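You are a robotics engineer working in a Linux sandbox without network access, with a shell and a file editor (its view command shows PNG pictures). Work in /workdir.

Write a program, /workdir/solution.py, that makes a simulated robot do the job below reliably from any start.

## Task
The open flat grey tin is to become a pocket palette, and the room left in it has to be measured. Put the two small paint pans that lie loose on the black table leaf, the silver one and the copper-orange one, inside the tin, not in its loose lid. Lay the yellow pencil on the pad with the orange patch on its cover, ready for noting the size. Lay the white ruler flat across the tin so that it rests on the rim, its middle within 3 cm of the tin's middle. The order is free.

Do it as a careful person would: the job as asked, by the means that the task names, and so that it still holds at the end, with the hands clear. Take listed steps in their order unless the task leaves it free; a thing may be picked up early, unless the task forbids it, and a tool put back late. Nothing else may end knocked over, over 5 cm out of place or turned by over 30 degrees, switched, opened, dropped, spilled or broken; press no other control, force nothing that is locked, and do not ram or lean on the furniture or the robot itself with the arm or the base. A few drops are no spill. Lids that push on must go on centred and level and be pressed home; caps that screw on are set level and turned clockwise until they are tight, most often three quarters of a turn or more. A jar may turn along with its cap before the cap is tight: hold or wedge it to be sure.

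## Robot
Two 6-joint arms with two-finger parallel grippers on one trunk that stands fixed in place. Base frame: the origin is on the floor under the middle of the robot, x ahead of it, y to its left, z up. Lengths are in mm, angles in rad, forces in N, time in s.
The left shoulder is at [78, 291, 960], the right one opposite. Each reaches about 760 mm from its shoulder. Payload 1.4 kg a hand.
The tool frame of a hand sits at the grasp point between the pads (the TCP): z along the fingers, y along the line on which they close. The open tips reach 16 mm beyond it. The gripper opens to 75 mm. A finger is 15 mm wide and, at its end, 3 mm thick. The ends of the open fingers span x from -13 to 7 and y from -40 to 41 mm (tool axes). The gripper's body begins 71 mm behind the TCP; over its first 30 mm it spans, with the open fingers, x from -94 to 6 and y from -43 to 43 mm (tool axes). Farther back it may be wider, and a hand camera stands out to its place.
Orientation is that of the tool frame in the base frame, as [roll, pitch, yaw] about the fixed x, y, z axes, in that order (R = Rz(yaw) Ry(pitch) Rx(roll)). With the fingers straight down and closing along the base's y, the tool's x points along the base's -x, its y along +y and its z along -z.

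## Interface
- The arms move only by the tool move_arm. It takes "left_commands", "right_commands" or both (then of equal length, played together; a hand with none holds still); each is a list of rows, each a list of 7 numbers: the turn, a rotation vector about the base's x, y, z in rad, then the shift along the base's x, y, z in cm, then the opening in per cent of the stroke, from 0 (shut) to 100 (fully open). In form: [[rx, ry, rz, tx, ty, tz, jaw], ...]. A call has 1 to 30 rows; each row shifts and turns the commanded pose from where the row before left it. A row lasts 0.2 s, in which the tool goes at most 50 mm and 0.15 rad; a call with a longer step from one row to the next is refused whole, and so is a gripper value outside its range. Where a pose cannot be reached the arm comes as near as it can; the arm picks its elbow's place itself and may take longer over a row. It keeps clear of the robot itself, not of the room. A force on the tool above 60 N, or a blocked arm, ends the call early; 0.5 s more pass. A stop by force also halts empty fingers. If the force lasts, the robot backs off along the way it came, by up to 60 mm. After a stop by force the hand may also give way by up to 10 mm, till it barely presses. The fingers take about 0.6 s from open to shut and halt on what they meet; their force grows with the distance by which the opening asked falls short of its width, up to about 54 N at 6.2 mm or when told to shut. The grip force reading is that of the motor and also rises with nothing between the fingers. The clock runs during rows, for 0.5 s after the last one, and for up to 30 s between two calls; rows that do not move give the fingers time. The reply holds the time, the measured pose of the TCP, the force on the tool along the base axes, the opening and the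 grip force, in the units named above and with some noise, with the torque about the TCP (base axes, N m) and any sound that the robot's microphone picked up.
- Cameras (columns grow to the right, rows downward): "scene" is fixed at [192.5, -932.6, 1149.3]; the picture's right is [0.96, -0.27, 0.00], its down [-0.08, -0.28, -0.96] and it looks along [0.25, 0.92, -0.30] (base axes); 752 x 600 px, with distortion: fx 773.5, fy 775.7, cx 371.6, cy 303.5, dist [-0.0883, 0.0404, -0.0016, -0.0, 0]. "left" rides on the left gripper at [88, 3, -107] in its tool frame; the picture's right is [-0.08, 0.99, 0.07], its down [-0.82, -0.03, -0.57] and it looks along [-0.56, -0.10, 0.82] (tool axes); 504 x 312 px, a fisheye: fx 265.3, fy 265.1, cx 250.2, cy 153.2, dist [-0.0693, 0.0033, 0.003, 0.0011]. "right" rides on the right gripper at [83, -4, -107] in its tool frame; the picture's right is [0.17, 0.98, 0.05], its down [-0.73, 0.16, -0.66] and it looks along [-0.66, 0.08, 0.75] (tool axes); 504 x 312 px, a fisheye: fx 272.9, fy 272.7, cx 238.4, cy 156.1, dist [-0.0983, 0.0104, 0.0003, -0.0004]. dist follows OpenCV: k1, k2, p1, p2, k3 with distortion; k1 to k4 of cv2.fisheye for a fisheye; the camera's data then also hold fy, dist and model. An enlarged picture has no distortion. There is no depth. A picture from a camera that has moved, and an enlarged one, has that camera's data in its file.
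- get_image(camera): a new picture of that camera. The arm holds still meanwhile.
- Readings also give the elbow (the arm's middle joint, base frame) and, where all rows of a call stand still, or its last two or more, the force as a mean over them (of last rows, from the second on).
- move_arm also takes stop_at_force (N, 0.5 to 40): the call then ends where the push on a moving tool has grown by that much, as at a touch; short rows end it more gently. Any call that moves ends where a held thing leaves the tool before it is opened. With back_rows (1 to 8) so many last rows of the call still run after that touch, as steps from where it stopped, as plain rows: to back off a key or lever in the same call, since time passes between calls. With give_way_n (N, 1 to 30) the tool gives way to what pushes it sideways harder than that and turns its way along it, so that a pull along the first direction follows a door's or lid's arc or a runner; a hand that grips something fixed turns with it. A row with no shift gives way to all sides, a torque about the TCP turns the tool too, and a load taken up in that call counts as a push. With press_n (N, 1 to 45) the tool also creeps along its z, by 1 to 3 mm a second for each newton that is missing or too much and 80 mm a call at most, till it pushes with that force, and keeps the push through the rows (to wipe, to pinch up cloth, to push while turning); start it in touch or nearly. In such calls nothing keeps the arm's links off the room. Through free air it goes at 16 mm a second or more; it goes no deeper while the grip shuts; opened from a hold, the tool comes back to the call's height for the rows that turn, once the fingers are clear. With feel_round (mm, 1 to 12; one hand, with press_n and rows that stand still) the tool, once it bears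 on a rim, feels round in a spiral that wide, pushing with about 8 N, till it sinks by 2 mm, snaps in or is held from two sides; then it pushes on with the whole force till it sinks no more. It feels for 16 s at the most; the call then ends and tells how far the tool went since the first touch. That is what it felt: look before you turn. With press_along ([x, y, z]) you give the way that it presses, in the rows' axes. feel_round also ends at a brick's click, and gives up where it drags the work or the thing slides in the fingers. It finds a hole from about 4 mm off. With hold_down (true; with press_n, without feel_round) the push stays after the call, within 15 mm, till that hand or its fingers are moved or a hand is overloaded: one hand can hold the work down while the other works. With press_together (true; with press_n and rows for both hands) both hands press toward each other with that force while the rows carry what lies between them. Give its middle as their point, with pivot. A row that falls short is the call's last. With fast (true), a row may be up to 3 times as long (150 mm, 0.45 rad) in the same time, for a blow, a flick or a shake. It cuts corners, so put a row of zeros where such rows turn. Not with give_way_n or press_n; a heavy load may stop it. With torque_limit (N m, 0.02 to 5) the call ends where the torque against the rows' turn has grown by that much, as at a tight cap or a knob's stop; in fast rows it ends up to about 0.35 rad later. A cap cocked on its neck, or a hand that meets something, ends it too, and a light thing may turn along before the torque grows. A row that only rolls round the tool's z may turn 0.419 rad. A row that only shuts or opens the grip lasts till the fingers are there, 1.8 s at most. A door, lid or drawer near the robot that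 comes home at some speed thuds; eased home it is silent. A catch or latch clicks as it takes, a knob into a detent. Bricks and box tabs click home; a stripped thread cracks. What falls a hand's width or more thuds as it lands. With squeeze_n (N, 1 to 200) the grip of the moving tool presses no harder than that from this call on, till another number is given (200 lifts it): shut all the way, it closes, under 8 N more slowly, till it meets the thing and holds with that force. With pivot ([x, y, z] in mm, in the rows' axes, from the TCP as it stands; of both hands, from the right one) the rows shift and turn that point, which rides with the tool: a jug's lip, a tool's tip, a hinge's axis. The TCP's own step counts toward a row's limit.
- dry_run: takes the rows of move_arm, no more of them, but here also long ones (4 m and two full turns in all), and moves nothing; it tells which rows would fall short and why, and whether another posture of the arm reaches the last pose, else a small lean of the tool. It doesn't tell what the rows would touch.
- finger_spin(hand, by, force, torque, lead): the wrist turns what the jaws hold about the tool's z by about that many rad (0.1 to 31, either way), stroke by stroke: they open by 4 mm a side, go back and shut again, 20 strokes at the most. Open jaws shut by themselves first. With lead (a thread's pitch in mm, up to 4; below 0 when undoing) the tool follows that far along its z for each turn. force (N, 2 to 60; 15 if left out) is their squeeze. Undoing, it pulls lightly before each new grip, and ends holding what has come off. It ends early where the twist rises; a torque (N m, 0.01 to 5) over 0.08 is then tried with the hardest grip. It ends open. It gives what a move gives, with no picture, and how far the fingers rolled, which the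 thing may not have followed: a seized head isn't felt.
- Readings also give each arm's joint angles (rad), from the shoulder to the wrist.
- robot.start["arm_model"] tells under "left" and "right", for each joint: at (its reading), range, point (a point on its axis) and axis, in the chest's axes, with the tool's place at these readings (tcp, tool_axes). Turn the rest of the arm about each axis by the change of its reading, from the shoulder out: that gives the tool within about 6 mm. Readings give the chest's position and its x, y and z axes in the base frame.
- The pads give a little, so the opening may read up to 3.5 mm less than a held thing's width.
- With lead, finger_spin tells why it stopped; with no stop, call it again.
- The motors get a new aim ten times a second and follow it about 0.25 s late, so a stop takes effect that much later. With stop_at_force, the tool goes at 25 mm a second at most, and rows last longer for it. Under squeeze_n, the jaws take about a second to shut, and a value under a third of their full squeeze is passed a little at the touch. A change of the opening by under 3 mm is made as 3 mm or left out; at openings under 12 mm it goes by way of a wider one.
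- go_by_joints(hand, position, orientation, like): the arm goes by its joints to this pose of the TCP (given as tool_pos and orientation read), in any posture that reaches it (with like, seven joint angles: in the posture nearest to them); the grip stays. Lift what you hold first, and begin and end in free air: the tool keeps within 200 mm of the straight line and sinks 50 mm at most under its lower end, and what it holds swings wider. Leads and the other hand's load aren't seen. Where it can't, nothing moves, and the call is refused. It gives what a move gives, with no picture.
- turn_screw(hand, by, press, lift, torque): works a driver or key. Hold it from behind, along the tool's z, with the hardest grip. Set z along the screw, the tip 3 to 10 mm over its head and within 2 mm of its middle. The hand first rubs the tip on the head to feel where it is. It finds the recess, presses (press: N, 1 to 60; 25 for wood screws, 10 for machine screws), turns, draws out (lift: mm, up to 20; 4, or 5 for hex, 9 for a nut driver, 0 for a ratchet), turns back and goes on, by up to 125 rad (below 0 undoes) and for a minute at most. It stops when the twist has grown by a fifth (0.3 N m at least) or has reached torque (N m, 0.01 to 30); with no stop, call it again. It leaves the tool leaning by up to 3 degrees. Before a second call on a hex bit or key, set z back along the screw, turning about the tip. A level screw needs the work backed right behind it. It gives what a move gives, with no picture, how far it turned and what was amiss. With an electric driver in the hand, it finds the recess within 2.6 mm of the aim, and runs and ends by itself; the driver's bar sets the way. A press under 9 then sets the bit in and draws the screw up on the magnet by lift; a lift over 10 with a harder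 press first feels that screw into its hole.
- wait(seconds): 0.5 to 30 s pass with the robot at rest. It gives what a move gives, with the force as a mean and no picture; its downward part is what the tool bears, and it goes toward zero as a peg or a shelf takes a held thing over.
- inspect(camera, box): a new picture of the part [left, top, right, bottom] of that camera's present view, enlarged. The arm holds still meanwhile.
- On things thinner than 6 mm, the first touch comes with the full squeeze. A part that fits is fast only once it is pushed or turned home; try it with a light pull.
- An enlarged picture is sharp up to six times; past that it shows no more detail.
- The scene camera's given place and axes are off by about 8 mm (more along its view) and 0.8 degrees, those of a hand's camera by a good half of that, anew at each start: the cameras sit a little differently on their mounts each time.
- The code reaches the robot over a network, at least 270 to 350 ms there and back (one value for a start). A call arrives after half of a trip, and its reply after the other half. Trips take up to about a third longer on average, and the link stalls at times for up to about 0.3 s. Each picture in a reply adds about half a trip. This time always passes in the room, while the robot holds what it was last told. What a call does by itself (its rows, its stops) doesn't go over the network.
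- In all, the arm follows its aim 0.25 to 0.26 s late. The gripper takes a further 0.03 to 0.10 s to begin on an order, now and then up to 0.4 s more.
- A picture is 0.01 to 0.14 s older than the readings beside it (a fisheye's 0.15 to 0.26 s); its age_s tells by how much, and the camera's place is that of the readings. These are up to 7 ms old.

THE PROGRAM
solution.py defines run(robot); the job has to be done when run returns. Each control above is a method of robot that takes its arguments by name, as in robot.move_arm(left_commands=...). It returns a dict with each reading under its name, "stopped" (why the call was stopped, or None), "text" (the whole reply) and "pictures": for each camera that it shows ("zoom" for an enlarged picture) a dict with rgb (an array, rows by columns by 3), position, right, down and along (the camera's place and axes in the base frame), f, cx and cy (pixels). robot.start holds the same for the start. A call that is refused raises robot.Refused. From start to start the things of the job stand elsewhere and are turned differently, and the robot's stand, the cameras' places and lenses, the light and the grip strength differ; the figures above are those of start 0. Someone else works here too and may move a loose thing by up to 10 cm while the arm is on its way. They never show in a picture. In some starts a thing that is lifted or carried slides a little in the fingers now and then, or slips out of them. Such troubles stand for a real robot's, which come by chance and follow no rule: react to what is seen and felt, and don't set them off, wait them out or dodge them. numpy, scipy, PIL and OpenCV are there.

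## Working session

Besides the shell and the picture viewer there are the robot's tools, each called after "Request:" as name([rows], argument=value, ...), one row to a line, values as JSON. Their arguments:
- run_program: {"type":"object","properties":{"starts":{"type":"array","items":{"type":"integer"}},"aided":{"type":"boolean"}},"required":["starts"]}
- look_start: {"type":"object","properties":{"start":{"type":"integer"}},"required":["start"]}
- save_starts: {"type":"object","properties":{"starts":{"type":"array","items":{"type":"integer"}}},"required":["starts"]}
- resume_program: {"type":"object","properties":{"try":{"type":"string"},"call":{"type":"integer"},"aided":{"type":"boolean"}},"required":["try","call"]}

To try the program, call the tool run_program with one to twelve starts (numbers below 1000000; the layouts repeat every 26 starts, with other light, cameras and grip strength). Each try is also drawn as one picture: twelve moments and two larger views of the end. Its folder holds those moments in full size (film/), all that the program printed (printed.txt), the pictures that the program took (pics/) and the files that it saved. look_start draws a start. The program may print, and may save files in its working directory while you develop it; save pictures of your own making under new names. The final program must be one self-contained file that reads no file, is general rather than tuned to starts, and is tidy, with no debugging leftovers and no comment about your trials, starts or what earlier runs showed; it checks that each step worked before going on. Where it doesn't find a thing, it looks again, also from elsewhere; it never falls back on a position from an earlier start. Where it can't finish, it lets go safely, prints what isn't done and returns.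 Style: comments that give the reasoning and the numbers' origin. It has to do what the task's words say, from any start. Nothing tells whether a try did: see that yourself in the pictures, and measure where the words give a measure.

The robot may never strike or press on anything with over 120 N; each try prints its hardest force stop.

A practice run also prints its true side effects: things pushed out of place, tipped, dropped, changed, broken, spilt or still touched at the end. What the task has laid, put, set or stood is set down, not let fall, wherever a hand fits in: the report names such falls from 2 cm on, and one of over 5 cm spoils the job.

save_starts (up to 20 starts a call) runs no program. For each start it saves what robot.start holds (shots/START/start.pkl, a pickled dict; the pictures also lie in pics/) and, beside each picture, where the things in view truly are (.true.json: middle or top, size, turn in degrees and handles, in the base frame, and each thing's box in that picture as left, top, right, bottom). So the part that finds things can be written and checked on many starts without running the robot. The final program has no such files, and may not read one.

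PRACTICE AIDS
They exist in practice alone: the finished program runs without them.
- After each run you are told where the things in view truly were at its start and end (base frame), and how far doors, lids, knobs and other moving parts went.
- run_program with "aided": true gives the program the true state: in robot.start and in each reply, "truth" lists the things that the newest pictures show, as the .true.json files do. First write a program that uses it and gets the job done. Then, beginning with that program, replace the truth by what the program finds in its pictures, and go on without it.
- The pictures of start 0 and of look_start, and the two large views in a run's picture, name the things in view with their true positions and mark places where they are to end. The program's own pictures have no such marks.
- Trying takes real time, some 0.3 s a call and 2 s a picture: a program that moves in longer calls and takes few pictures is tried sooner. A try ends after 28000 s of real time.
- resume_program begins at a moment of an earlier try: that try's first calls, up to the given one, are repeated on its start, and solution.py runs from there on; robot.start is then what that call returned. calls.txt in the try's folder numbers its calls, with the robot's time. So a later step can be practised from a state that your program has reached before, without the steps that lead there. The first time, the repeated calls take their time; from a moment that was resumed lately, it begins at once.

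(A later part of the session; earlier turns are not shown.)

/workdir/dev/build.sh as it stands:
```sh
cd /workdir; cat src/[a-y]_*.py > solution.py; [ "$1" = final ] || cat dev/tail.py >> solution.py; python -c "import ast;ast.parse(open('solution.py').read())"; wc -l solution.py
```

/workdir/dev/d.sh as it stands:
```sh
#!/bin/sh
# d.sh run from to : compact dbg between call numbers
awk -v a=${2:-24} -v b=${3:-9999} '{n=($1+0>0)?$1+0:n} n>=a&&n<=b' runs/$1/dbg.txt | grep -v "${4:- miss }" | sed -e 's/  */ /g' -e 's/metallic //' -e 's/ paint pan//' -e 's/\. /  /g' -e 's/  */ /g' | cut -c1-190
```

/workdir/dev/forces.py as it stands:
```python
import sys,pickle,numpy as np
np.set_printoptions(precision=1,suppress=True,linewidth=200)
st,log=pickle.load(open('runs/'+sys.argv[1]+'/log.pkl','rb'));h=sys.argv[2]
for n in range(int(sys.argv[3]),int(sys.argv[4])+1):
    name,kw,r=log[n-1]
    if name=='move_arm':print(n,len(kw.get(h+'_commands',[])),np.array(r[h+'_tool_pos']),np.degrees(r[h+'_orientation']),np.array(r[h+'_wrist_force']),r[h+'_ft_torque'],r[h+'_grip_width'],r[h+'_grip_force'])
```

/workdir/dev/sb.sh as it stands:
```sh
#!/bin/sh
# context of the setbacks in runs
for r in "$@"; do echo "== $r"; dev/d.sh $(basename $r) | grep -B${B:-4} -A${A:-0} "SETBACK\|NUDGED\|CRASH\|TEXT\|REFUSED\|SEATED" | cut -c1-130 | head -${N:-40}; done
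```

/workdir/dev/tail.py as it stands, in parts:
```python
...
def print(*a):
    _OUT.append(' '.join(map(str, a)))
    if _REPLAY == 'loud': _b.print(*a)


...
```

```bash
cd /workdir && sh dev/build.sh; for r in 26 27 29 34 37; do echo == $r; dev/d.sh 016_start$r | grep -A2 "INJECT drop.*pan" | grep "TRUE [sc]\|INJ" | cut -c1-100; done; dev/d.sh 016_start27 150 175 | cut -c1-150 | grep -v "seek\|touch"; dev/d.sh 016_start29 | grep -B3 -A6 "left the tool" | cut -c1-140 | head -12
```

```text
1640 solution.py
== 26
34 INJECT drop silver pan 20 30
68 INJECT drop copper pan 19 23
69 TRUE copper [374 -39 817 85 1.] -> [486 48 790 105 0.]
== 27
35 INJECT drop silver pan 17 24
36 TRUE silver [495 37 825 166 0.] -> [534 188 795 177 0.]
71 INJECT drop copper pan 10 16
72 TRUE copper [ 499 104 822 -143 1.] -> [ 564 188 808 -149 1.]
== 29
34 INJECT drop silver pan 27 30
35 TRUE silver [561 -41 822 9 1.] -> [647 41 795 84 0.]
52 INJECT drop copper pan 21 30
53 TRUE copper [526 131 822 4 1.] -> [660 35 807 155 180.]
== 34
34 INJECT drop silver pan 16 28
69 INJECT drop copper pan 13 30
== 37
35 INJECT drop silver pan 10 22
36 TRUE silver [ 385 -158 819 29 0.] -> [416 -52 784 24 0.]
71 INJECT drop copper pan 12 17
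72 TRUE copper [ 374 -15 817 -165 0.] -> [ 498 41 788 -165 0.]
150 look left z784.9 play 1.7 4 ruler[535.2 299.5 171.7 100 100 -0 0 -0 ]
152 look left z784.6 play 0.5 3 ruler[535.1 299.4 171.7 100 100.1 -0 0 -0 ]
156 TRUE white ruler [532 302 787 -8 0.] -> [533 305 787 -9 0.]
156 gripped 0.7 31.2
157 TRUE white ruler [533 305 787 -9 0.] -> [528 305 828 -9 1.]
158 look left z784.3 play 2.3 3
158 place 1.0 [557.8 224.3 818.9 -1.3 -0 0.3]
159 TRUE white ruler [528 305 828 -9 1.] -> [562 216 833 -71 1.]
160 NUDGED tin 4.47
160 look left z784.3 play 0.4 1 tin[559.8 202.7 17.4 100.5 100.4 0 0 -0 ]
160 place 1.39 [554.3 220.4 818.9 -1.3 -0 0.3]
161 TRUE white ruler [562 216 833 -71 1.] -> [556 210 826 -72 1.]
162 TRUE white ruler [556 210 826 -72 1.] -> [557 210 804 -73 0.]
163 set down -0.0 30.9
166 left at [559 207.8 107.7]
167 look left z784.3 play 0.6 2 tin[561 204.5 17.8 100.8 100.7 0 0 -0 ] ruler[557.5 207.3 107 100 100.2 17.5 0 0 ]
170 look right z784.3 play 0.7 4 pad[ 572.1 -126.3 104.3 100.4 100.6 -0 0 -0 ] pencil[ 561.3 -128.2 89.7 98.1 98.3 10.9 0.1 0 ]
173 look left z784.4 play 1.3 3 tin[562.6 206.6 18.1 100.5 100.5 0 0 -0 ] silver pan[545.7 194.4 88.2 100 100 3.8 0.4 0.2] copper pan[ 578.9 208.8 -16
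calls 174 cpu 50
184 touch [-0.5 -2.6 -0.5 -0.2 0.4 -0.5] firm
185 TRUE white ruler [563 228 786 6 0.] -> [565 226 786 7 0.]
185 gripped -0.48 30.9
186 TEXT ['stopped in row 7 (left hand): the held thing left the tool; the commanded pose is now the measured one'] stopped in row 7 (left h
186 TRUE white ruler [565 226 786 7 0.] -> [563 226 786 6 0.]
SETBACK a move ended early (stopped in row 7 (left hand): the held thing left the tool; the commanded pose is now the measured one)
188 look left z788.2 play 1.1 3
188 candidate ruler [563.3 222.7 0.1 1 1 0 -0 0 ] 1.0 0.68 0
190 look left z788.2 play 0.0 0
190 candidate ruler [563.2 222.2 0.1 1 1 -0 -0 0 ] 1.0 0.97 1
190 found ruler [563.4 222.5 6.2 100.2 99.6 0 -0 0 ]
190 plan ruler 9.06 left [ 0 0 0 0 42 9.] False
```

Request:
run_program(starts=[100003,200011,300020,400101,500777,600432,700219,800655,900318,123456,654321,42424])

```text
start 100003: the program ran to its end; ended at 242 s after 106 calls; force stops 0; side effects: none; picture: runs/017_start100003/film.png
truly, at the start (base frame, mm): metallic silver paint pan middle [313.0, -123.0, 777.0], turned 79.0 degrees; grey flat tin top [473.0, 72.0, 774.0], turned -97.0 degrees; metallic copper paint pan middle [298.0, 41.0, 777.0], turned 175.0 degrees; pencil middle [383.0, -315.0, 775.0], turned 4.0 degrees; hot pressed pocket pad middle [420.0, -212.0, 777.0]; white ruler middle [536.0, 256.0, 772.0], turned 6.0 degrees; grey flat tin middle [473.0, 72.0, 779.0], turned -97.0 degrees; water glass middle [630.0, -253.0, 817.0], turned -141.0 degrees; pencil drawing block middle [612.0, -96.0, 775.0], turned -86.0 degrees; sponge middle [595.0, 327.0, 786.0]; grey flat tin lid middle [651.0, 127.0, 775.0], turned -92.0 degrees; eraser middle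 [627.0, 33.0, 777.0], turned -37.0 degrees; lid stay middle [719.0, -376.0, 845.0], turned to 145.0 degrees (shut 0.0, open 145.0); wooden sketch box middle [660.0, -453.0, 794.0], turned -90.0 degrees
truly, at the end (base frame, mm): metallic silver paint pan middle [446.0, 76.0, 781.0], turned 158.0 degrees; grey flat tin top [473.0, 72.0, 774.0], turned -97.0 degrees; metallic copper paint pan middle [494.0, 73.0, 781.0], turned -111.0 degrees; pencil middle [407.0, -212.0, 785.0], turned 1.0 degrees; hot pressed pocket pad middle [419.0, -212.0, 777.0]; white ruler middle [474.0, 76.0, 789.0], turned -87.0 degrees; grey flat tin middle [473.0, 72.0, 779.0], turned -97.0 degrees; sponge middle [595.0, 327.0, 786.0]; water glass middle [630.0, -253.0, 817.0], turned -141.0 degrees; wooden sketch box middle [660.0, -453.0, 794.0], turned -90.0 degrees; lid stay middle [719.0, -376.0, 845.0], turned to 145.0 degrees (shut 0.0, open 145.0)
truly, parts that move: lid stay turns from 0 (shut) to 145 (open) degrees: 145 at the start, 145 to 145 on the way, 145 at the end; lid stay turns from 0 (shut) to 145 (open) degrees: 145 at the start, 145 to 145 on the way, 145 at the end; lid stay turns from 0 (shut) to 145 (open) degrees: 145 at the start, 145 to 145 on the way, 145 at the end; first elastic loop slides from 0 (shut) to 5 (open) mm: -0 at the start, -0 to -0 on the way, -0 at the end; mister pump button slides from 0 (shut) to 6 (open) mm: -0 at the start, -0 to -0 on the way, -0 at the end
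calls 106 cpu 25

start 200011: the program ran to its end; ended at 239 s after 106 calls; force stops 0; side effects: none; picture: runs/017_start200011/film.png
truly, at the start (base frame, mm): metallic silver paint pan middle [324.0, 67.0, 779.0], turned -170.0 degrees; grey flat tin top [459.0, 100.0, 776.0], turned -117.0 degrees; metallic copper paint pan middle [326.0, 221.0, 779.0], turned 133.0 degrees; pencil middle [495.0, -322.0, 777.0], turned 1.0 degrees; hot pressed pocket pad middle [494.0, -156.0, 779.0]; white ruler middle [437.0, 375.0, 774.0], turned 20.0 degrees; grey flat tin middle [459.0, 100.0, 781.0], turned -117.0 degrees; pencil drawing block middle [635.0, 37.0, 777.0], turned -81.0 degrees; grey flat tin lid middle [640.0, 269.0, 777.0], turned -65.0 degrees
truly, at the end (base frame, mm): metallic silver paint pan middle [445.0, 108.0, 783.0], turned -27.0 degrees; grey flat tin top [463.0, 97.0, 776.0], turned -117.0 degrees; metallic copper paint pan middle [482.0, 87.0, 783.0], turned 154.0 degrees; pencil middle [488.0, -153.0, 788.0], turned -30.0 degrees; hot pressed pocket pad middle [494.0, -156.0, 779.0]; white ruler middle [461.0, 98.0, 791.0], turned 53.0 degrees; grey flat tin middle [463.0, 97.0, 781.0], turned -117.0 degrees; sponge middle [647.0, 498.0, 788.0]; grey flat tin lid middle [640.0, 269.0, 777.0], turned -65.0 degrees
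truly, parts that move: lid stay turns from 0 (shut) to 145 (open) degrees: 145 at the start, 145 to 145 on the way, 145 at the end; lid stay turns from 0 (shut) to 145 (open) degrees: 145 at the start, 145 to 145 on the way, 145 at the end; lid stay turns from 0 (shut) to 145 (open) degrees: 145 at the start, 145 to 145 on the way, 145 at the end; lower elastic cord slides from 0 (shut) to 3 (open) mm: -0 at the start, -0 to -0 on the way, -0 at the end; third elastic loop slides from 0 (shut) to 5 (open) mm: -0 at the start, -0 to -0 on the way, -0 at the end; fifth elastic loop slides from 0 (shut) to 5 (open) mm: -0 at the start, -0 to -0 on the way, -0 at the end; fourth elastic loop slides from 0 (shut) to 5 (open) mm: -0 at the start, -0 to -0 on the way, -0 at the end; second elastic loop slides from 0 (shut) to 5 (open) mm: -0 at the start, -0 to -0 on the way, -0 at the end
calls 106 cpu 26

start 300020: the program ran to its end; ended at 253 s after 109 calls; force stops 0; side effects: none; picture: runs/017_start300020/film.png
truly, at the start (base frame, mm): metallic silver paint pan middle [515.0, 10.0, 788.0], turned 61.0 degrees; grey flat tin top [648.0, 38.0, 785.0], turned -78.0 degrees; metallic copper paint pan middle [515.0, 150.0, 788.0], turned -34.0 degrees; pencil middle [584.0, -313.0, 786.0], turned -18.0 degrees; hot pressed pocket pad middle [519.0, -156.0, 788.0]; white ruler middle [678.0, 303.0, 784.0], turned -14.0 degrees; grey flat tin middle [648.0, 38.0, 791.0], turned -78.0 degrees
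truly, at the end (base frame, mm): metallic silver paint pan middle [623.0, 32.0, 792.0], turned 27.0 degrees; grey flat tin top [652.0, 35.0, 785.0], turned -79.0 degrees; metallic copper paint pan middle [673.0, 41.0, 792.0], turned -123.0 degrees; pencil middle [514.0, -152.0, 797.0], turned -47.0 degrees; hot pressed pocket pad middle [519.0, -156.0, 788.0]; white ruler middle [653.0, 36.0, 801.0], turned -38.0 degrees; grey flat tin middle [652.0, 35.0, 791.0], turned -79.0 degrees
truly, parts that move: lid stay turns from 0 (shut) to 145 (open) degrees: 145 at the start, 145 to 145 on the way, 145 at the end
calls 109 cpu 26

start 400101: the program ran to its end; ended at 251 s after 106 calls; force stops 0; side effects: none; picture: runs/017_start400101/film.png
truly, at the start (base frame, mm): metallic silver paint pan middle [391.0, 89.0, 782.0], turned -104.0 degrees; grey flat tin top [548.0, 187.0, 779.0], turned 69.0 degrees; metallic copper paint pan middle [441.0, 225.0, 782.0], turned -56.0 degrees; pencil middle [369.0, -192.0, 779.0], turned 72.0 degrees; hot pressed pocket pad middle [512.0, -40.0, 782.0]; white ruler middle [488.0, 376.0, 777.0], turned 9.0 degrees; grey flat tin middle [548.0, 187.0, 784.0], turned 69.0 degrees; water glass middle [627.0, -196.0, 822.0], turned -117.0 degrees; pencil drawing block middle [672.0, -2.0, 780.0], turned -85.0 degrees
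truly, at the end (base frame, mm): metallic silver paint pan middle [534.0, 190.0, 786.0], turned -20.0 degrees; grey flat tin top [551.0, 184.0, 779.0], turned 70.0 degrees; metallic copper paint pan middle [568.0, 173.0, 786.0], turned -6.0 degrees; pencil middle [506.0, -39.0, 790.0], turned -5.0 degrees; hot pressed pocket pad middle [512.0, -40.0, 782.0]; white ruler middle [554.0, 187.0, 794.0], turned 80.0 degrees; grey flat tin middle [551.0, 184.0, 784.0], turned 70.0 degrees; water glass middle [627.0, -196.0, 822.0], turned -117.0 degrees; sponge middle [714.0, 436.0, 791.0]
truly, parts that move: lid stay turns from 0 (shut) to 145 (open) degrees: 145 at the start, 145 to 145 on the way, 145 at the end; lid stay turns from 0 (shut) to 145 (open) degrees: 145 at the start, 145 to 145 on the way, 145 at the end; lid stay turns from 0 (shut) to 145 (open) degrees: 145 at the start, 145 to 145 on the way, 145 at the end; lower elastic cord slides from 0 (shut) to 3 (open) mm: -0 at the start, -0 to -0 on the way, -0 at the end
calls 106 cpu 23

start 500777: the program ran to its end; ended at 248 s after 108 calls; force stops 0; side effects: none; picture: runs/017_start500777/film.png
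truly, at the start (base frame, mm): metallic silver paint pan middle [391.0, 59.0, 794.0], turned -145.0 degrees; grey flat tin top [502.0, 60.0, 791.0], turned 85.0 degrees; metallic copper paint pan middle [452.0, 165.0, 794.0], turned 148.0 degrees; pencil middle [438.0, -298.0, 792.0], turned 111.0 degrees; hot pressed pocket pad middle [483.0, -97.0, 794.0]; white ruler middle [446.0, 371.0, 790.0], turned -4.0 degrees; grey flat tin middle [502.0, 60.0, 797.0], turned 85.0 degrees; grey flat tin lid middle [687.0, 164.0, 792.0], turned -61.0 degrees; water glass middle [661.0, -245.0, 834.0], turned -56.0 degrees; pencil drawing block middle [669.0, -47.0, 792.0], turned -86.0 degrees; eraser middle [720.0, 74.0, 794.0], turned 3.0 degrees
truly, at the end (base frame, mm): metallic silver paint pan middle [480.0, 62.0, 798.0], turned 175.0 degrees; grey flat tin top [501.0, 59.0, 791.0], turned 85.0 degrees; metallic copper paint pan middle [529.0, 59.0, 798.0], turned 10.0 degrees; pencil middle [483.0, -97.0, 803.0], turned -175.0 degrees; hot pressed pocket pad middle [483.0, -97.0, 794.0]; white ruler middle [501.0, 61.0, 807.0], turned 65.0 degrees; grey flat tin middle [501.0, 59.0, 797.0], turned 85.0 degrees; water glass middle [661.0, -245.0, 834.0], turned -56.0 degrees; sponge middle [712.0, 423.0, 803.0]
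truly, parts that move: lid stay turns from 0 (shut) to 145 (open) degrees: 145 at the start, 145 to 145 on the way, 145 at the end; lid stay turns from 0 (shut) to 145 (open) degrees: 145 at the start, 145 to 145 on the way, 145 at the end; lid stay turns from 0 (shut) to 145 (open) degrees: 145 at the start, 145 to 145 on the way, 145 at the end; first elastic loop slides from 0 (shut) to 5 (open) mm: -0 at the start, -0 to -0 on the way, -0 at the end
calls 108 cpu 25

start 600432: the program ran to its end; ended at 279 s after 121 calls; force stops 0; side effects: none; picture: runs/017_start600432/film.png
truly, at the start (base frame, mm): metallic silver paint pan middle [501.0, 162.0, 793.0], turned -41.0 degrees; grey flat tin top [663.0, 82.0, 790.0], turned 4.0 degrees; metallic copper paint pan middle [514.0, 37.0, 793.0], turned 91.0 degrees; pencil middle [588.0, -311.0, 791.0], turned 120.0 degrees; hot pressed pocket pad middle [580.0, -115.0, 793.0]; white ruler middle [706.0, 244.0, 789.0], turned 6.0 degrees; grey flat tin middle [663.0, 82.0, 796.0], turned 4.0 degrees
truly, at the end (base frame, mm): metallic silver paint pan middle [670.0, 96.0, 797.0], turned -86.0 degrees; grey flat tin top [672.0, 77.0, 790.0], turned 4.0 degrees; metallic copper paint pan middle [673.0, 51.0, 797.0], turned 78.0 degrees; pencil middle [591.0, -117.0, 801.0], turned -153.0 degrees; hot pressed pocket pad middle [581.0, -115.0, 793.0]; white ruler middle [668.0, 80.0, 806.0], turned -35.0 degrees; grey flat tin middle [672.0, 77.0, 796.0], turned 4.0 degrees
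truly, parts that move: lid stay turns from 0 (shut) to 145 (open) degrees: 145 at the start, 145 to 145 on the way, 145 at the end; lid stay turns from 0 (shut) to 145 (open) degrees: 145 at the start, 145 to 145 on the way, 145 at the end; first elastic loop slides from 0 (shut) to 5 (open) mm: -0 at the start, -0 to -0 on the way, -0 at the end; lid stay turns from 0 (shut) to 145 (open) degrees: 145 at the start, 145 to 145 on the way, 145 at the end
 held thing left the tool; the commanded pose is now the measured one) | calls 121 cpu 33

start 700219: the program ran to its end; ended at 258 s after 112 calls; force stops 0; side effects: none; picture: runs/017_start700219/film.png
truly, at the start (base frame, mm): metallic silver paint pan middle [391.0, 89.0, 782.0], turned -104.0 degrees; grey flat tin top [548.0, 187.0, 779.0], turned 69.0 degrees; metallic copper paint pan middle [441.0, 225.0, 782.0], turned -56.0 degrees; pencil middle [369.0, -192.0, 779.0], turned 72.0 degrees; hot pressed pocket pad middle [512.0, -40.0, 782.0]; white ruler middle [488.0, 376.0, 777.0], turned 9.0 degrees; grey flat tin middle [548.0, 187.0, 784.0], turned 69.0 degrees; grey flat tin lid middle [708.0, 210.0, 780.0], turned -81.0 degrees; water glass middle [627.0, -196.0, 822.0], turned -117.0 degrees; sponge middle [714.0, 436.0, 791.0]; eraser middle [726.0, 114.0, 782.0], turned -34.0 degrees; pencil drawing block middle [672.0, -2.0, 780.0], turned -85.0 degrees
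truly, at the end (base frame, mm): metallic silver paint pan middle [531.0, 191.0, 786.0], turned -21.0 degrees; grey flat tin top [552.0, 185.0, 779.0], turned 69.0 degrees; metallic copper paint pan middle [574.0, 174.0, 786.0], turned -35.0 degrees; pencil middle [506.0, -40.0, 790.0], turned -5.0 degrees; hot pressed pocket pad middle [512.0, -39.0, 782.0]; white ruler middle [555.0, 185.0, 794.0], turned 60.0 degrees; grey flat tin middle [552.0, 185.0, 784.0], turned 69.0 degrees; water glass middle [627.0, -196.0, 822.0], turned -117.0 degrees; sponge middle [714.0, 436.0, 791.0]
truly, parts that move: lid stay turns from 0 (shut) to 145 (open) degrees: 145 at the start, 145 to 145 on the way, 145 at the end; lid stay turns from 0 (shut) to 145 (open) degrees: 145 at the start, 145 to 145 on the way, 145 at the end; lid stay turns from 0 (shut) to 145 (open) degrees: 145 at the start, 145 to 145 on the way, 145 at the end; maroon pencil case hasp turns from 0 (shut) to 120 (open) degrees: -0 at the start, -0 to -0 on the way, -0 at the end
copper pan? | calls 112 cpu 32

start 800655: the program ran to its end; ended at 267 s after 109 calls; force stops 0; side effects: none; picture: runs/017_start800655/film.png
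truly, at the start (base frame, mm): metallic silver paint pan middle [386.0, -158.0, 784.0], turned 29.0 degrees; grey flat tin top [490.0, 41.0, 781.0], turned -74.0 degrees; metallic copper paint pan middle [376.0, -16.0, 784.0], turned -164.0 degrees; pencil middle [513.0, -304.0, 782.0], turned -56.0 degrees; hot pressed pocket pad middle [543.0, -95.0, 784.0]; white ruler middle [638.0, 227.0, 780.0], turned 9.0 degrees; grey flat tin middle [490.0, 41.0, 787.0], turned -74.0 degrees
truly, at the end (base frame, mm): metallic silver paint pan middle [465.0, 30.0, 788.0], turned 16.0 degrees; grey flat tin top [491.0, 38.0, 781.0], turned -75.0 degrees; metallic copper paint pan middle [509.0, 46.0, 788.0], turned -74.0 degrees; pencil middle [527.0, -99.0, 793.0], turned 16.0 degrees; hot pressed pocket pad middle [542.0, -96.0, 784.0]; white ruler middle [488.0, 42.0, 797.0], turned -34.0 degrees; grey flat tin middle [491.0, 38.0, 787.0], turned -75.0 degrees
truly, parts that move: lid stay turns from 0 (shut) to 145 (open) degrees: 145 at the start, 145 to 145 on the way, 145 at the end; lid stay turns from 0 (shut) to 145 (open) degrees: 145 at the start, 145 to 145 on the way, 145 at the end; lid stay turns from 0 (shut) to 145 (open) degrees: 145 at the start, 145 to 145 on the way, 145 at the end; second elastic loop slides from 0 (shut) to 5 (open) mm: -0 at the start, -0 to -0 on the way, -0 at the end; first elastic loop slides from 0 (shut) to 5 (open) mm: -0 at the start, -0 to -0 on the way, -0 at the end; mister pump button slides from 0 (shut) to 6 (open) mm: -0 at the start, -0 to -0 on the way, -0 at the end
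calls 109 cpu 26

start 900318: the program ran to its end; ended at 266 s after 116 calls; force stops 0; side effects: none; picture: runs/017_start900318/film.png
truly, at the start (base frame, mm): metallic silver paint pan middle [353.0, 88.0, 779.0], turned 119.0 degrees; grey flat tin top [449.0, 10.0, 776.0], turned -45.0 degrees; metallic copper paint pan middle [322.0, -34.0, 779.0], turned 149.0 degrees; pencil middle [332.0, -389.0, 777.0], turned -111.0 degrees; hot pressed pocket pad middle [344.0, -184.0, 779.0]; white ruler middle [404.0, 216.0, 775.0], turned 15.0 degrees; grey flat tin middle [449.0, 10.0, 782.0], turned -45.0 degrees; pencil drawing block middle [616.0, -100.0, 777.0], turned -87.0 degrees; water glass middle [640.0, -269.0, 819.0], turned -74.0 degrees; eraser middle [606.0, 23.0, 779.0], turned 12.0 degrees; grey flat tin lid middle [649.0, 129.0, 777.0], turned -128.0 degrees; sponge middle [606.0, 305.0, 789.0]; lid stay middle [719.0, -380.0, 847.0], turned to 145.0 degrees (shut 0.0, open 145.0)
truly, at the end (base frame, mm): metallic silver paint pan middle [464.0, 25.0, 783.0], turned 45.0 degrees; grey flat tin top [449.0, 10.0, 776.0], turned -45.0 degrees; metallic copper paint pan middle [429.0, -11.0, 783.0], turned 45.0 degrees; pencil middle [335.0, -183.0, 788.0], turned -30.0 degrees; hot pressed pocket pad middle [343.0, -184.0, 779.0]; white ruler middle [450.0, 9.0, 792.0], turned -45.0 degrees; grey flat tin middle [449.0, 10.0, 782.0], turned -45.0 degrees; sponge middle [606.0, 305.0, 789.0]; water glass middle [640.0, -269.0, 819.0], turned -74.0 degrees; wooden sketch box middle [659.0, -457.0, 797.0], turned -91.0 degrees; lid stay middle [719.0, -380.0, 847.0], turned to 145.0 degrees (shut 0.0, open 145.0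)
truly, parts that move: lid stay turns from 0 (shut) to 145 (open) degrees: 145 at the start, 145 to 145 on the way, 145 at the end; lid stay turns from 0 (shut) to 145 (open) degrees: 145 at the start, 145 to 145 on the way, 145 at the end; lid stay turns from 0 (shut) to 145 (open) degrees: 145 at the start, 145 to 145 on the way, 145 at the end; mister pump button slides from 0 (shut) to 6 (open) mm: -0 at the start, -0 to -0 on the way, -0 at the end
pencil? | calls 116 cpu 25

start 123456: the program ran to its end; ended at 246 s after 105 calls; force stops 0; side effects: none; picture: runs/017_start123456/film.png
truly, at the start (base frame, mm): metallic silver paint pan middle [465.0, 113.0, 779.0], turned -71.0 degrees; grey flat tin top [505.0, -5.0, 776.0], turned -97.0 degrees; metallic copper paint pan middle [368.0, -44.0, 779.0], turned 18.0 degrees; pencil middle [384.0, -298.0, 777.0], turned -177.0 degrees; hot pressed pocket pad middle [457.0, -177.0, 779.0]; white ruler middle [602.0, 195.0, 775.0], turned -12.0 degrees; grey flat tin middle [505.0, -5.0, 782.0], turned -97.0 degrees; pencil drawing block middle [643.0, -142.0, 777.0], turned -92.0 degrees; water glass middle [675.0, -317.0, 819.0], turned -85.0 degrees; eraser middle [663.0, -8.0, 779.0], turned -14.0 degrees
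truly, at the end (base frame, mm): metallic silver paint pan middle [479.0, -3.0, 783.0], turned -22.0 degrees; grey flat tin top [505.0, -6.0, 776.0], turned -97.0 degrees; metallic copper paint pan middle [524.0, -7.0, 783.0], turned -22.0 degrees; pencil middle [460.0, -177.0, 788.0], turned 177.0 degrees; hot pressed pocket pad middle [457.0, -177.0, 779.0]; white ruler middle [506.0, -6.0, 792.0], turned -67.0 degrees; grey flat tin middle [505.0, -6.0, 782.0], turned -97.0 degrees; wooden sketch box middle [652.0, -502.0, 797.0], turned -96.0 degrees; water glass middle [675.0, -317.0, 819.0], turned -85.0 degrees
truly, parts that move: lid stay turns from 0 (shut) to 145 (open) degrees: 145 at the start, 145 to 145 on the way, 145 at the end; lid stay turns from 0 (shut) to 145 (open) degrees: 145 at the start, 145 to 145 on the way, 145 at the end; lid stay turns from 0 (shut) to 145 (open) degrees: 145 at the start, 145 to 145 on the way, 145 at the end; second elastic loop slides from 0 (shut) to 5 (open) mm: -0 at the start, -0 to -0 on the way, -0 at the end; first elastic loop slides from 0 (shut) to 5 (open) mm: -0 at the start, -0 to -0 on the way, -0 at the end; mister pump button slides from 0 (shut) to 6 (open) mm: -0 at the start, -0 to -0 on the way, -0 at the end
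calls 105 cpu 31

start 654321: the program ran to its end; ended at 244 s after 108 calls; force stops 0; side effects: none; picture: runs/017_start654321/film.png
truly, at the start (base frame, mm): metallic silver paint pan middle [395.0, 55.0, 783.0], turned 167.0 degrees; grey flat tin top [513.0, 168.0, 780.0], turned -146.0 degrees; metallic copper paint pan middle [378.0, 203.0, 783.0], turned -23.0 degrees; pencil middle [391.0, -320.0, 781.0], turned -69.0 degrees; hot pressed pocket pad middle [408.0, -84.0, 783.0]; white ruler middle [489.0, 404.0, 778.0], turned -15.0 degrees; grey flat tin middle [513.0, 168.0, 785.0], turned -146.0 degrees; water glass middle [625.0, -154.0, 823.0], turned -106.0 degrees; pencil drawing block middle [679.0, -1.0, 781.0], turned -86.0 degrees
truly, at the end (base frame, mm): metallic silver paint pan middle [503.0, 187.0, 787.0], turned -57.0 degrees; grey flat tin top [512.0, 169.0, 780.0], turned -146.0 degrees; metallic copper paint pan middle [531.0, 148.0, 787.0], turned 123.0 degrees; pencil middle [403.0, -75.0, 792.0], turned -57.0 degrees; hot pressed pocket pad middle [408.0, -84.0, 783.0]; white ruler middle [513.0, 170.0, 795.0], turned 34.0 degrees; grey flat tin middle [512.0, 169.0, 785.0], turned -146.0 degrees; sponge middle [684.0, 403.0, 792.0]; water glass middle [625.0, -154.0, 823.0], turned -106.0 degrees
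truly, parts that move: lid stay turns from 0 (shut) to 145 (open) degrees: 145 at the start, 145 to 145 on the way, 145 at the end; lid stay turns from 0 (shut) to 145 (open) degrees: 145 at the start, 145 to 145 on the way, 145 at the end; lid stay turns from 0 (shut) to 145 (open) degrees: 145 at the start, 145 to 145 on the way, 145 at the end; lower elastic cord slides from 0 (shut) to 3 (open) mm: -0 at the start, -0 to -0 on the way, -0 at the end
calls 108 cpu 26

start 42424: the program ran to its end; ended at 253 s after 113 calls; force stops 0; side effects: none; picture: runs/017_start42424/film.png
truly, at the start (base frame, mm): metallic silver paint pan middle [353.0, -21.0, 777.0], turned 124.0 degrees; grey flat tin top [484.0, 58.0, 774.0], turned -168.0 degrees; metallic copper paint pan middle [369.0, 67.0, 777.0], turned -21.0 degrees; pencil middle [406.0, -386.0, 774.0], turned 164.0 degrees; hot pressed pocket pad middle [473.0, -151.0, 777.0]; white ruler middle [498.0, 220.0, 772.0], turned -3.0 degrees; grey flat tin middle [484.0, 58.0, 779.0], turned -168.0 degrees; water glass middle [613.0, -228.0, 817.0], turned -131.0 degrees; pencil drawing block middle [669.0, -81.0, 775.0], turned -87.0 degrees; grey flat tin lid middle [690.0, 140.0, 775.0], turned -90.0 degrees; eraser middle [707.0, 46.0, 777.0], turned 9.0 degrees
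truly, at the end (base frame, mm): metallic silver paint pan middle [479.0, 77.0, 781.0], turned 102.0 degrees; grey flat tin top [484.0, 58.0, 774.0], turned -168.0 degrees; metallic copper paint pan middle [490.0, 32.0, 781.0], turned 103.0 degrees; pencil middle [476.0, -153.0, 785.0], turned 165.0 degrees; hot pressed pocket pad middle [473.0, -151.0, 777.0]; white ruler middle [483.0, 58.0, 789.0], turned 12.0 degrees; grey flat tin middle [484.0, 58.0, 779.0], turned -168.0 degrees; sponge middle [641.0, 397.0, 786.0]; water glass middle [613.0, -228.0, 817.0], turned -131.0 degrees
truly, parts that move: lid stay turns from 0 (shut) to 145 (open) degrees: 145 at the start, 145 to 145 on the way, 145 at the end; lid stay turns from 0 (shut) to 145 (open) degrees: 145 at the start, 145 to 145 on the way, 145 at the end; lid stay turns from 0 (shut) to 145 (open) degrees: 145 at the start, 145 to 145 on the way, 145 at the end
ruler? | calls 113 cpu 25
```

```bash
cd /workdir && ls runs/017_start600432; B=7 A=3 dev/sb.sh runs/017_start600432; python dev/forces.py 017_start600432 left $(dev/d.sh 017_start600432 | awk '/TEXT/{print $1-4, $1+1}'); cat > dev/slides.py <<'E'
import sys,re,numpy as np
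for r in sys.argv[1:]:
    out=[];left=None
    for l in open(r+'/dbg.txt'):
        if ' plan ' in l:name=re.search(r'plan ([a-z ]+) ',l)[1]
        if 'set down' in l:ab=float(l.split()[3])
        if 'left at' in l:left=np.array(re.search(r'\[(.*)\]',l)[1].split(),float)
        elif left is not None and ' look ' in l:
            m=re.search(name+r'\[(.*?)\]',l)
            if m:
                d=np.array(m[1].split(),float)[:3]-left;c,s=np.cos(np.radians(left[2])),np.sin(np.radians(left[2]))
                out.append('%s %.0f,%.0f,%.0f° z%.0f'%(name[:3],d[0]*c+d[1]*s,d[1]*c-d[0]*s,d[2],ab))
            else:out.append(name+' ?')
            left=None
    print(r[14:],' | '.join(out).replace('-0','0'))
E
python dev/slides.py runs/017*
```

```text
calls.txt
dbg.txt
film
film.png
log.pkl
pics
printed.txt
solution.py
== runs/017_start600432
46 seek copper pan 1.0 1.0 [2 2]
46 look left z791.0 play 0.9 5 copper pan[511.6 33.6 0.4 99.7 99 -0 0 -0 ]
48 seek copper pan 0.97 0.97 [2 2]
48 look left z791.1 play 1.0 4 copper pan[511.6 33.7 0.5 99.7 99.3 -0 0 -0 ]
50 touch [-0.9 -0.2 0.2 0 0.1 -0.3] -2.19
51 touch [-1.1 -0.5 0.2 0 0.1 -0.3] -0.0
52 gripped -0.51 25.1
53 TEXT ['stopped in row 7 (left hand): the held thing left the tool; the commanded pose is now the measured one'] stopped in row 
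SETBACK a move ended early (stopped in row 7 (left hand): the held thing left the tool; the commanded pose is now the measured one
55 look left z791.0 play 0.9 6
57 look left z791.0 play 0.7 4
57 candidate copper pan [509.9 34.6 3.2 1 1 0 -0 -0 ] 0.97 0.82 1
49 9 [507.2  32.5 810.4] [174.1  41.8 177.4] [-0.7 -0.4  1.7] [-0.02, 0.06, -0.01] 43.6 0.1
50 2 [506.8  32.7 808.2] [173.9  41.7 177.3] [-3.2  3.2  3. ] [-0.01, 0.09, 0.0] 43.6 0.1
51 2 [506.6  32.4 808.2] [173.9  41.7 177.3] [-2.3  1.   1.8] [-0.02, -0.01, -0.02] 43.6 0.1
52 2 [507.1  32.  807.5] [174.2  41.7 177.4] [-0.9 -1.   1. ] [0.07, 0.07, 0.01] 25.1 30.9
53 9 [506.6  31.8 837.3] [173.9  41.4 177.2] [0.5 0.2 0.5] [-0.01, 0.0, -0.03] 0.0 0.1
54 18 [400.2 101.6 930.3] [-179.2   11.3  150.5] [ 0.5  0.1 -1.4] [0.04, -0.05, 0.03] 0.0 0.1
100003 sil 0,0,0° z3 | cop 1,-3,1° z5 | pen 0,0,0° z-1 | rul -3,0,0° z0
123456 sil -1,1,0° z5 | cop -2,-1,0° z1 | pen -1,-1,0° z0 | rul 1,0,0° z0
200011 sil -1,-1,0° z4 | cop -1,-1,0° z2 | pen -1,-1,0° z1 | rul -4,0,0° z0
300020 sil 3,1,0° z1 | cop 1,0,0° z-1 | pen 0,-1,0° z0 | rul 2,1,0° z-1
400101 sil 0,-3,0° z2 | cop -1,-1,0° z2 | pen 2,2,0° z1 | rul -1,-3,0° z-1
42424 sil 0,-1,0° z1 | cop 0,0,0° z1 | pen 2,1,-1° z0 | rul 2,0,0° z0
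500777 sil 0,1,0° z2 | cop 0,0,0° z1 | pen 3,-1,0° z0 | rul -1,-1,0° z0
600432 sil 0,1,0° z4 | cop 2,-1,0° z0 | pen -1,-3,0° z0 | rul 23,1,0° z0
654321 sil -1,-2,0° z2 | cop -2,-3,0° z1 | pen 2,0,0° z0 | rul 1,0,0° z0
700219 sil -1,0,0° z3 | cop 1,-4,0° z3 | pen -2,2,0° z-1 | rul 1,-3,0° z0
800655 sil 0,1,0° z1 | cop -1,-1,0° z1 | pen 1,-3,0° z-1 | rul -5,2,0° z-1
900318 sil -1,-1,0° z2 | cop 1,-1,0° z1 | pen 1,0,0° z-2 | rul -1,0,0° z1
```

```bash
cd /workdir && ls && wc -l src/* && cat dev/build.sh && cat src/a_geom.py
```

```text
dev
pics
runs
shots
solution.py
src
start0
tmp
  238 src/a_geom.py
  464 src/b_vision.py
  249 src/c_map.py
  198 src/d_plan.py
  427 src/e_job.py
 1576 total
cd /workdir; cat src/[a-y]_*.py > solution.py; [ "$1" = final ] || cat dev/tail.py >> solution.py; python -c "import ast;ast.parse(open('solution.py').read())"; wc -l solution.py
"""Fill a pocket palette: two pans into the tin, the pencil onto the pad, the ruler across the tin.

The arms' readings are degrees off, while the ruler is 3 mm thick and the tin leaves the fingers
few millimetres of room. So all pictures go into one least-squares map that holds the things'
places, the table's height and the errors of both arms and all cameras. Moves are planned in that
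map and turned into readings through it; the last millimetres of height are felt.

Lengths are in mm and angles in rad. A frame is a 4 x 4 matrix. A thing's pose is x, y, the
heading of its long side, its length and width as multiples of the nominal ones, the height of its
underside above the table, and its tilts about its short and its long axis.
"""
import contextlib
import itertools
from collections import Counter, namedtuple

import cv2
import numpy as np
from scipy import ndimage, optimize
from scipy.spatial.transform import Rotation

DEG = np.pi / 180


# ---------------------------------------------------------------- geometry

def frame(axes, place):
    axes, place = np.asarray(axes, float), np.asarray(place, float)
    out = np.zeros(np.broadcast_shapes(axes.shape[:-2], place.shape[:-1]) + (4, 4))
    out[..., :3, :3], out[..., :3, 3], out[..., 3, 3] = axes, place, 1
    return out


def shift(x=0.0, y=0.0, z=0.0):
    return frame(np.eye(3), np.stack(np.broadcast_arrays(x, y, z), -1))


def spin(axis, angle):
    i, j = {"x": (1, 2), "y": (2, 0), "z": (0, 1)}[axis]
    out = shift(np.zeros(np.shape(angle)))
    out[..., i, i] = out[..., j, j] = np.cos(angle)
    out[..., j, i], out[..., i, j] = np.sin(angle), -np.sin(angle)
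    return out


def twist(six):
    """The frame of a rotation vector followed by a shift."""
    return frame(Rotation.from_rotvec(six[..., :3]).as_matrix(), six[..., 3:6])


def carry(frames, points):
    """Points (n x 3) given in each of the frames, in the frames' parent."""
    return np.asarray(points, float) @ np.swapaxes(frames[..., :3, :3], -1, -2) + frames[..., None, :3, 3]


def turn_between(first, second):
    """The rotation vector, in base axes, that takes the first frame to the second."""
    return Rotation.from_matrix(second[..., :3, :3] @ np.swapaxes(first[..., :3, :3], -1, -2)).as_rotvec()


def wrap(angle, period=2 * np.pi):
    return (angle + period / 2) % period - period / 2


def unit(vectors):
    return vectors / np.maximum(np.linalg.norm(vectors, axis=-1, keepdims=True), 1e-9)


def grid(*axes):
    """All combinations of the given values, one to a row."""
    return np.stack(np.meshgrid(*axes, indexing="ij"), -1).reshape(-1, len(axes)).astype(float)


def tool_frame(stance):
    """A stance is the TCP's x, y, z, then heading, roll and pitch from fingers straight down.

    Pitch swings the fingertips ahead and keeps both level; roll lifts one above the other.
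    """
    x, y, z, heading, roll, pitch = np.moveaxis(np.asarray(stance, float), -1, 0)
    return shift(x, y, z) @ spin("z", heading) @ spin("x", roll) @ spin("y", np.pi - pitch)


def stance_of(tool):
    angles = Rotation.from_matrix((tool @ spin("y", np.pi))[:3, :3]).as_euler("ZXY")
    return np.r_[tool[:3, 3], angles * [1, 1, -1]]


def raised(stance, by):
    return stance + np.multiply.outer(by, [0, 0, 1, 0, 0, 0])


def robust_fit(residual, start, mean, sigma, scale):
    """Gauss-Newton with a Gaussian prior; residuals far beyond scale lose their say.

    Returns the estimate and its information matrix.
    """
    value, sigma = np.array(start, float), np.asarray(sigma, float)
    for _ in range(3):
        miss = residual(value)
        slope = np.array([residual(value + step) - miss for step in np.diag(sigma * 1e-3)]).T / (sigma * 1e-3)
        weighted = slope.T / (scale ** 2 + miss ** 2)
        information = weighted @ slope + np.diag(sigma ** -2.0)
        value -= np.linalg.solve(information, weighted @ miss + (value - mean) / sigma ** 2)
    return value, information


class Unknown:
    """Numbers that the map estimates, with what is known of them beforehand."""

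    def __init__(self, sigma, mean=0.0):
        self.information = np.diag(np.asarray(sigma, float) ** -2.0)
        self.mean = np.zeros(len(sigma)) + mean
        self.value = self.mean.copy()

    def surprise(self):
        """How many standard deviations the estimate lies from what was expected."""
        return np.sqrt((self.value - self.mean) @ self.information @ (self.value - self.mean))


# ---------------------------------------------------------------- the arms

STROKE = 75.0
# A finger in tool axes, measured on its outline in the hand cameras. Its back is flat at x = 6.5.
# Each row: z, x of its front edge, y of its inner and outer face beyond half the opening.
FINGER_BACK = 6.5
FINGER = np.array([[16, -2.9, 0.0, 2.65], [8, -12.5, 0.35, 4.0], [0, -20.7, 0.7, 5.5],
                   [-8, -27.2, 1.05, 6.7], [-16, -33.7, 1.4, 9.4], [-32, -46.8, 2.1, 16.0],
                   [-58, -75.0, 3.0, 28.0]])


def finger_corners(opening, rows=FINGER, sides=(1, -1)):
    return np.array([[x, side * (opening / 2 + y), z] for side in sides for z, front, inner, outer in rows
                     for x in (FINGER_BACK, front) for y in (inner, outer)])


class Arm:
    """Closed-form kinematics: a turntable, three parallel joints, a side swing and a roll.

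    Its errors are the 6 of its foot's seat, 4 link lengths, 6 joint offsets and 6 x 6 rates at which
    these change with the posture, by sag and backlash. With all of them zero, it gives the readings.
    """
    AS_READ = np.zeros(52)
    USUAL_POSTURE = np.array([0, 0.7, 1.0, 1.2, 0, 0])

    def __init__(self, name, start):
        self.name, self.side = name, 1 if name == "left" else -1
        model = start["arm_model"][name]
        chest = frame(np.transpose(start["chest axes"]), start["chest position"])
        live = np.any(model["axis"], axis=1)
        point = carry(chest, np.array(model["point"])[live])
        axis = unit(np.array(model["axis"])[live] @ chest[:3, :3].T)
        tool = chest @ frame(np.transpose(model["tool_axes"]), model["tcp"])
        wrist = point[4] + axis[4] * ((point[3] - point[4]) @ axis[4])
        self.foot = np.r_[point[0, :2], point[1, 2]]
        self.links = np.linalg.norm(np.diff([self.foot, *point[1:4], wrist], axis=0), axis=1)
        self.hand = (tool[:3, 3] - wrist) @ tool[:3, :3]
        # The joints' ranges, restated in this model's zeros and senses.
        angles = self.angles(tool, self.AS_READ)
        across = spin("z", angles[0])[:3, 1]
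        own = [[0, 0, 1], across, across, across, np.cross(across, tool[:3, 2]), tool[:3, 2]]
        room = (np.array(model["range"]) - np.array(model["at"])[:, None])[live]
        self.limits = np.sort(angles[:, None] + np.sign(np.sum(axis * own, 1))[:, None] * room)
        self.limits[2, 0] = 0.1    # past the straight elbow lies another posture
        # Sized so that together they make the stated millimetres and 2 to 6 degrees at the hand.
        rates = np.outer([0.35, 0.2, 0.2, 0.25, 0.25, 0.2], [1, 1, 0.7, 0.7, 2, 0.5]).ravel()
        self.errors = Unknown(np.r_[np.radians([0.3, 0.9, 0.3]), 9, 4, 5, 4, 4, 4, 4,
                                    np.radians([0.8, 1, 1, 2.7, 1.7, 1.7, *rates])])
        self.read(start)

    def read(self, reply):
        axes = Rotation.from_euler("xyz", reply[self.name + "_orientation"]).as_matrix()
        self.reading = frame(axes, reply[self.name + "_tool_pos"])
        self.joints = self.angles(self.reading, self.AS_READ)
        self.opening = reply[self.name + "_grip_width"]

    def tool(self, joints, errors):
        """The tool frame at these joint readings."""
        rates = errors[..., 16:].reshape(errors.shape[:-1] + (6, 6))
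        true = joints + errors[..., 10:16] + np.einsum("...ij,...j", rates, joints - self.USUAL_POSTURE)
        turn, upper, bend, tip, swing, roll = np.moveaxis(true, -1, 0)
        stub, upper_arm, forearm, wrist = np.moveaxis(self.links + errors[..., 6:10], -1, 0)
        return (shift(*self.foot) @ twist(errors) @ spin("z", turn) @ shift(x=stub)
                @ spin("y", upper) @ shift(z=upper_arm) @ spin("y", bend) @ shift(z=forearm)
                @ spin("y", tip) @ shift(z=wrist) @ spin("x", swing) @ spin("z", roll) @ shift(*self.hand))

    def angles(self, tool, errors):
        """The joint readings for this tool frame; out of reach, the elbow comes out straight."""
        stub, a, b, wrist = self.links + errors[6:10]
        local = np.linalg.inv(shift(*self.foot) @ twist(errors)) @ tool @ shift(*-self.hand)
        turn = np.arctan2(local[..., 1, 3], local[..., 0, 3])
        local = spin("z", -turn) @ local
        total = np.arctan2(local[..., 0, 2], local[..., 2, 2]) % (2 * np.pi)
        swing = -np.arcsin(np.clip(local[..., 1, 2], -1, 1))
        roll = np.arctan2(local[..., 1, 0], local[..., 1, 1])
        out = local[..., 0, 3] - stub - wrist * np.sin(total)
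        up = local[..., 2, 3] - wrist * np.cos(total)
        bend = np.arccos(np.clip((out ** 2 + up ** 2 - a * a - b * b) / (2 * a * b), -1, 1))
        upper = np.arctan2(out, up) - np.arctan2(b * np.sin(bend), a + b * np.cos(bend))
        true = np.stack([turn, upper, bend, total - upper - bend, swing, roll], -1)
        gearing = np.eye(6) + errors[16:].reshape(6, 6)
        return self.USUAL_POSTURE + (true - errors[10:16] - self.USUAL_POSTURE) @ np.linalg.inv(gearing).T

    def true_tool(self):
        return self.tool(self.joints, self.errors.value)

    def stance(self):
        return stance_of(self.true_tool())

    def own(self, stance):
        """A stance of the left hand, mirrored if this is the right one."""
        return np.multiply(stance, [1.0, self.side, 1, self.side, self.side, 1])

    def unwound(self, stance):
        """The stance with its heading counted from the arm's own direction, as the roll joint turns."""
        outward = np.arctan2(*(stance[:2] - self.foot[:2])[::-1])
        return np.r_[stance[:3], outward + wrap(stance[3] - outward), stance[4:]]

    def joints_for(self, stance):
        return self.angles(tool_frame(stance), self.errors.value)

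    def slack(self, stance):
        """The angle by which the tightest joint stays within its range; below 0 is out of reach.

        The elbow keeps 0.3 rad of bend, true and as read: that costs only 6 mm of reach.
        """
        joints = self.joints_for(stance)
        ranges = np.minimum(joints - self.limits[:, 0], self.limits[:, 1] - joints).min(-1) - 0.05
        straight = self.errors.value[12] + (joints - self.USUAL_POSTURE) @ self.errors.value[28:34]
        return np.minimum(ranges, joints[..., 2] + np.minimum(straight, 0) - 0.3)

    def within_reach(self, stance):
        """The stance, drawn toward the shoulder and pitched ahead no more than it takes to reach it."""
        inward = unit(self.foot[:2] - stance[:2])
        trials = grid(np.arange(0, 300, 4), np.arange(0, 25, 4) * DEG)
        trials = trials[np.argsort(trials @ [1, 400], kind="stable")]
        stances = stance + trials @ [[*inward, 0, 0, 0, 0], [0, 0, 0, 0, 0, 1]]
        return stances[np.argmax(np.minimum(self.slack(stances), 0))]
```

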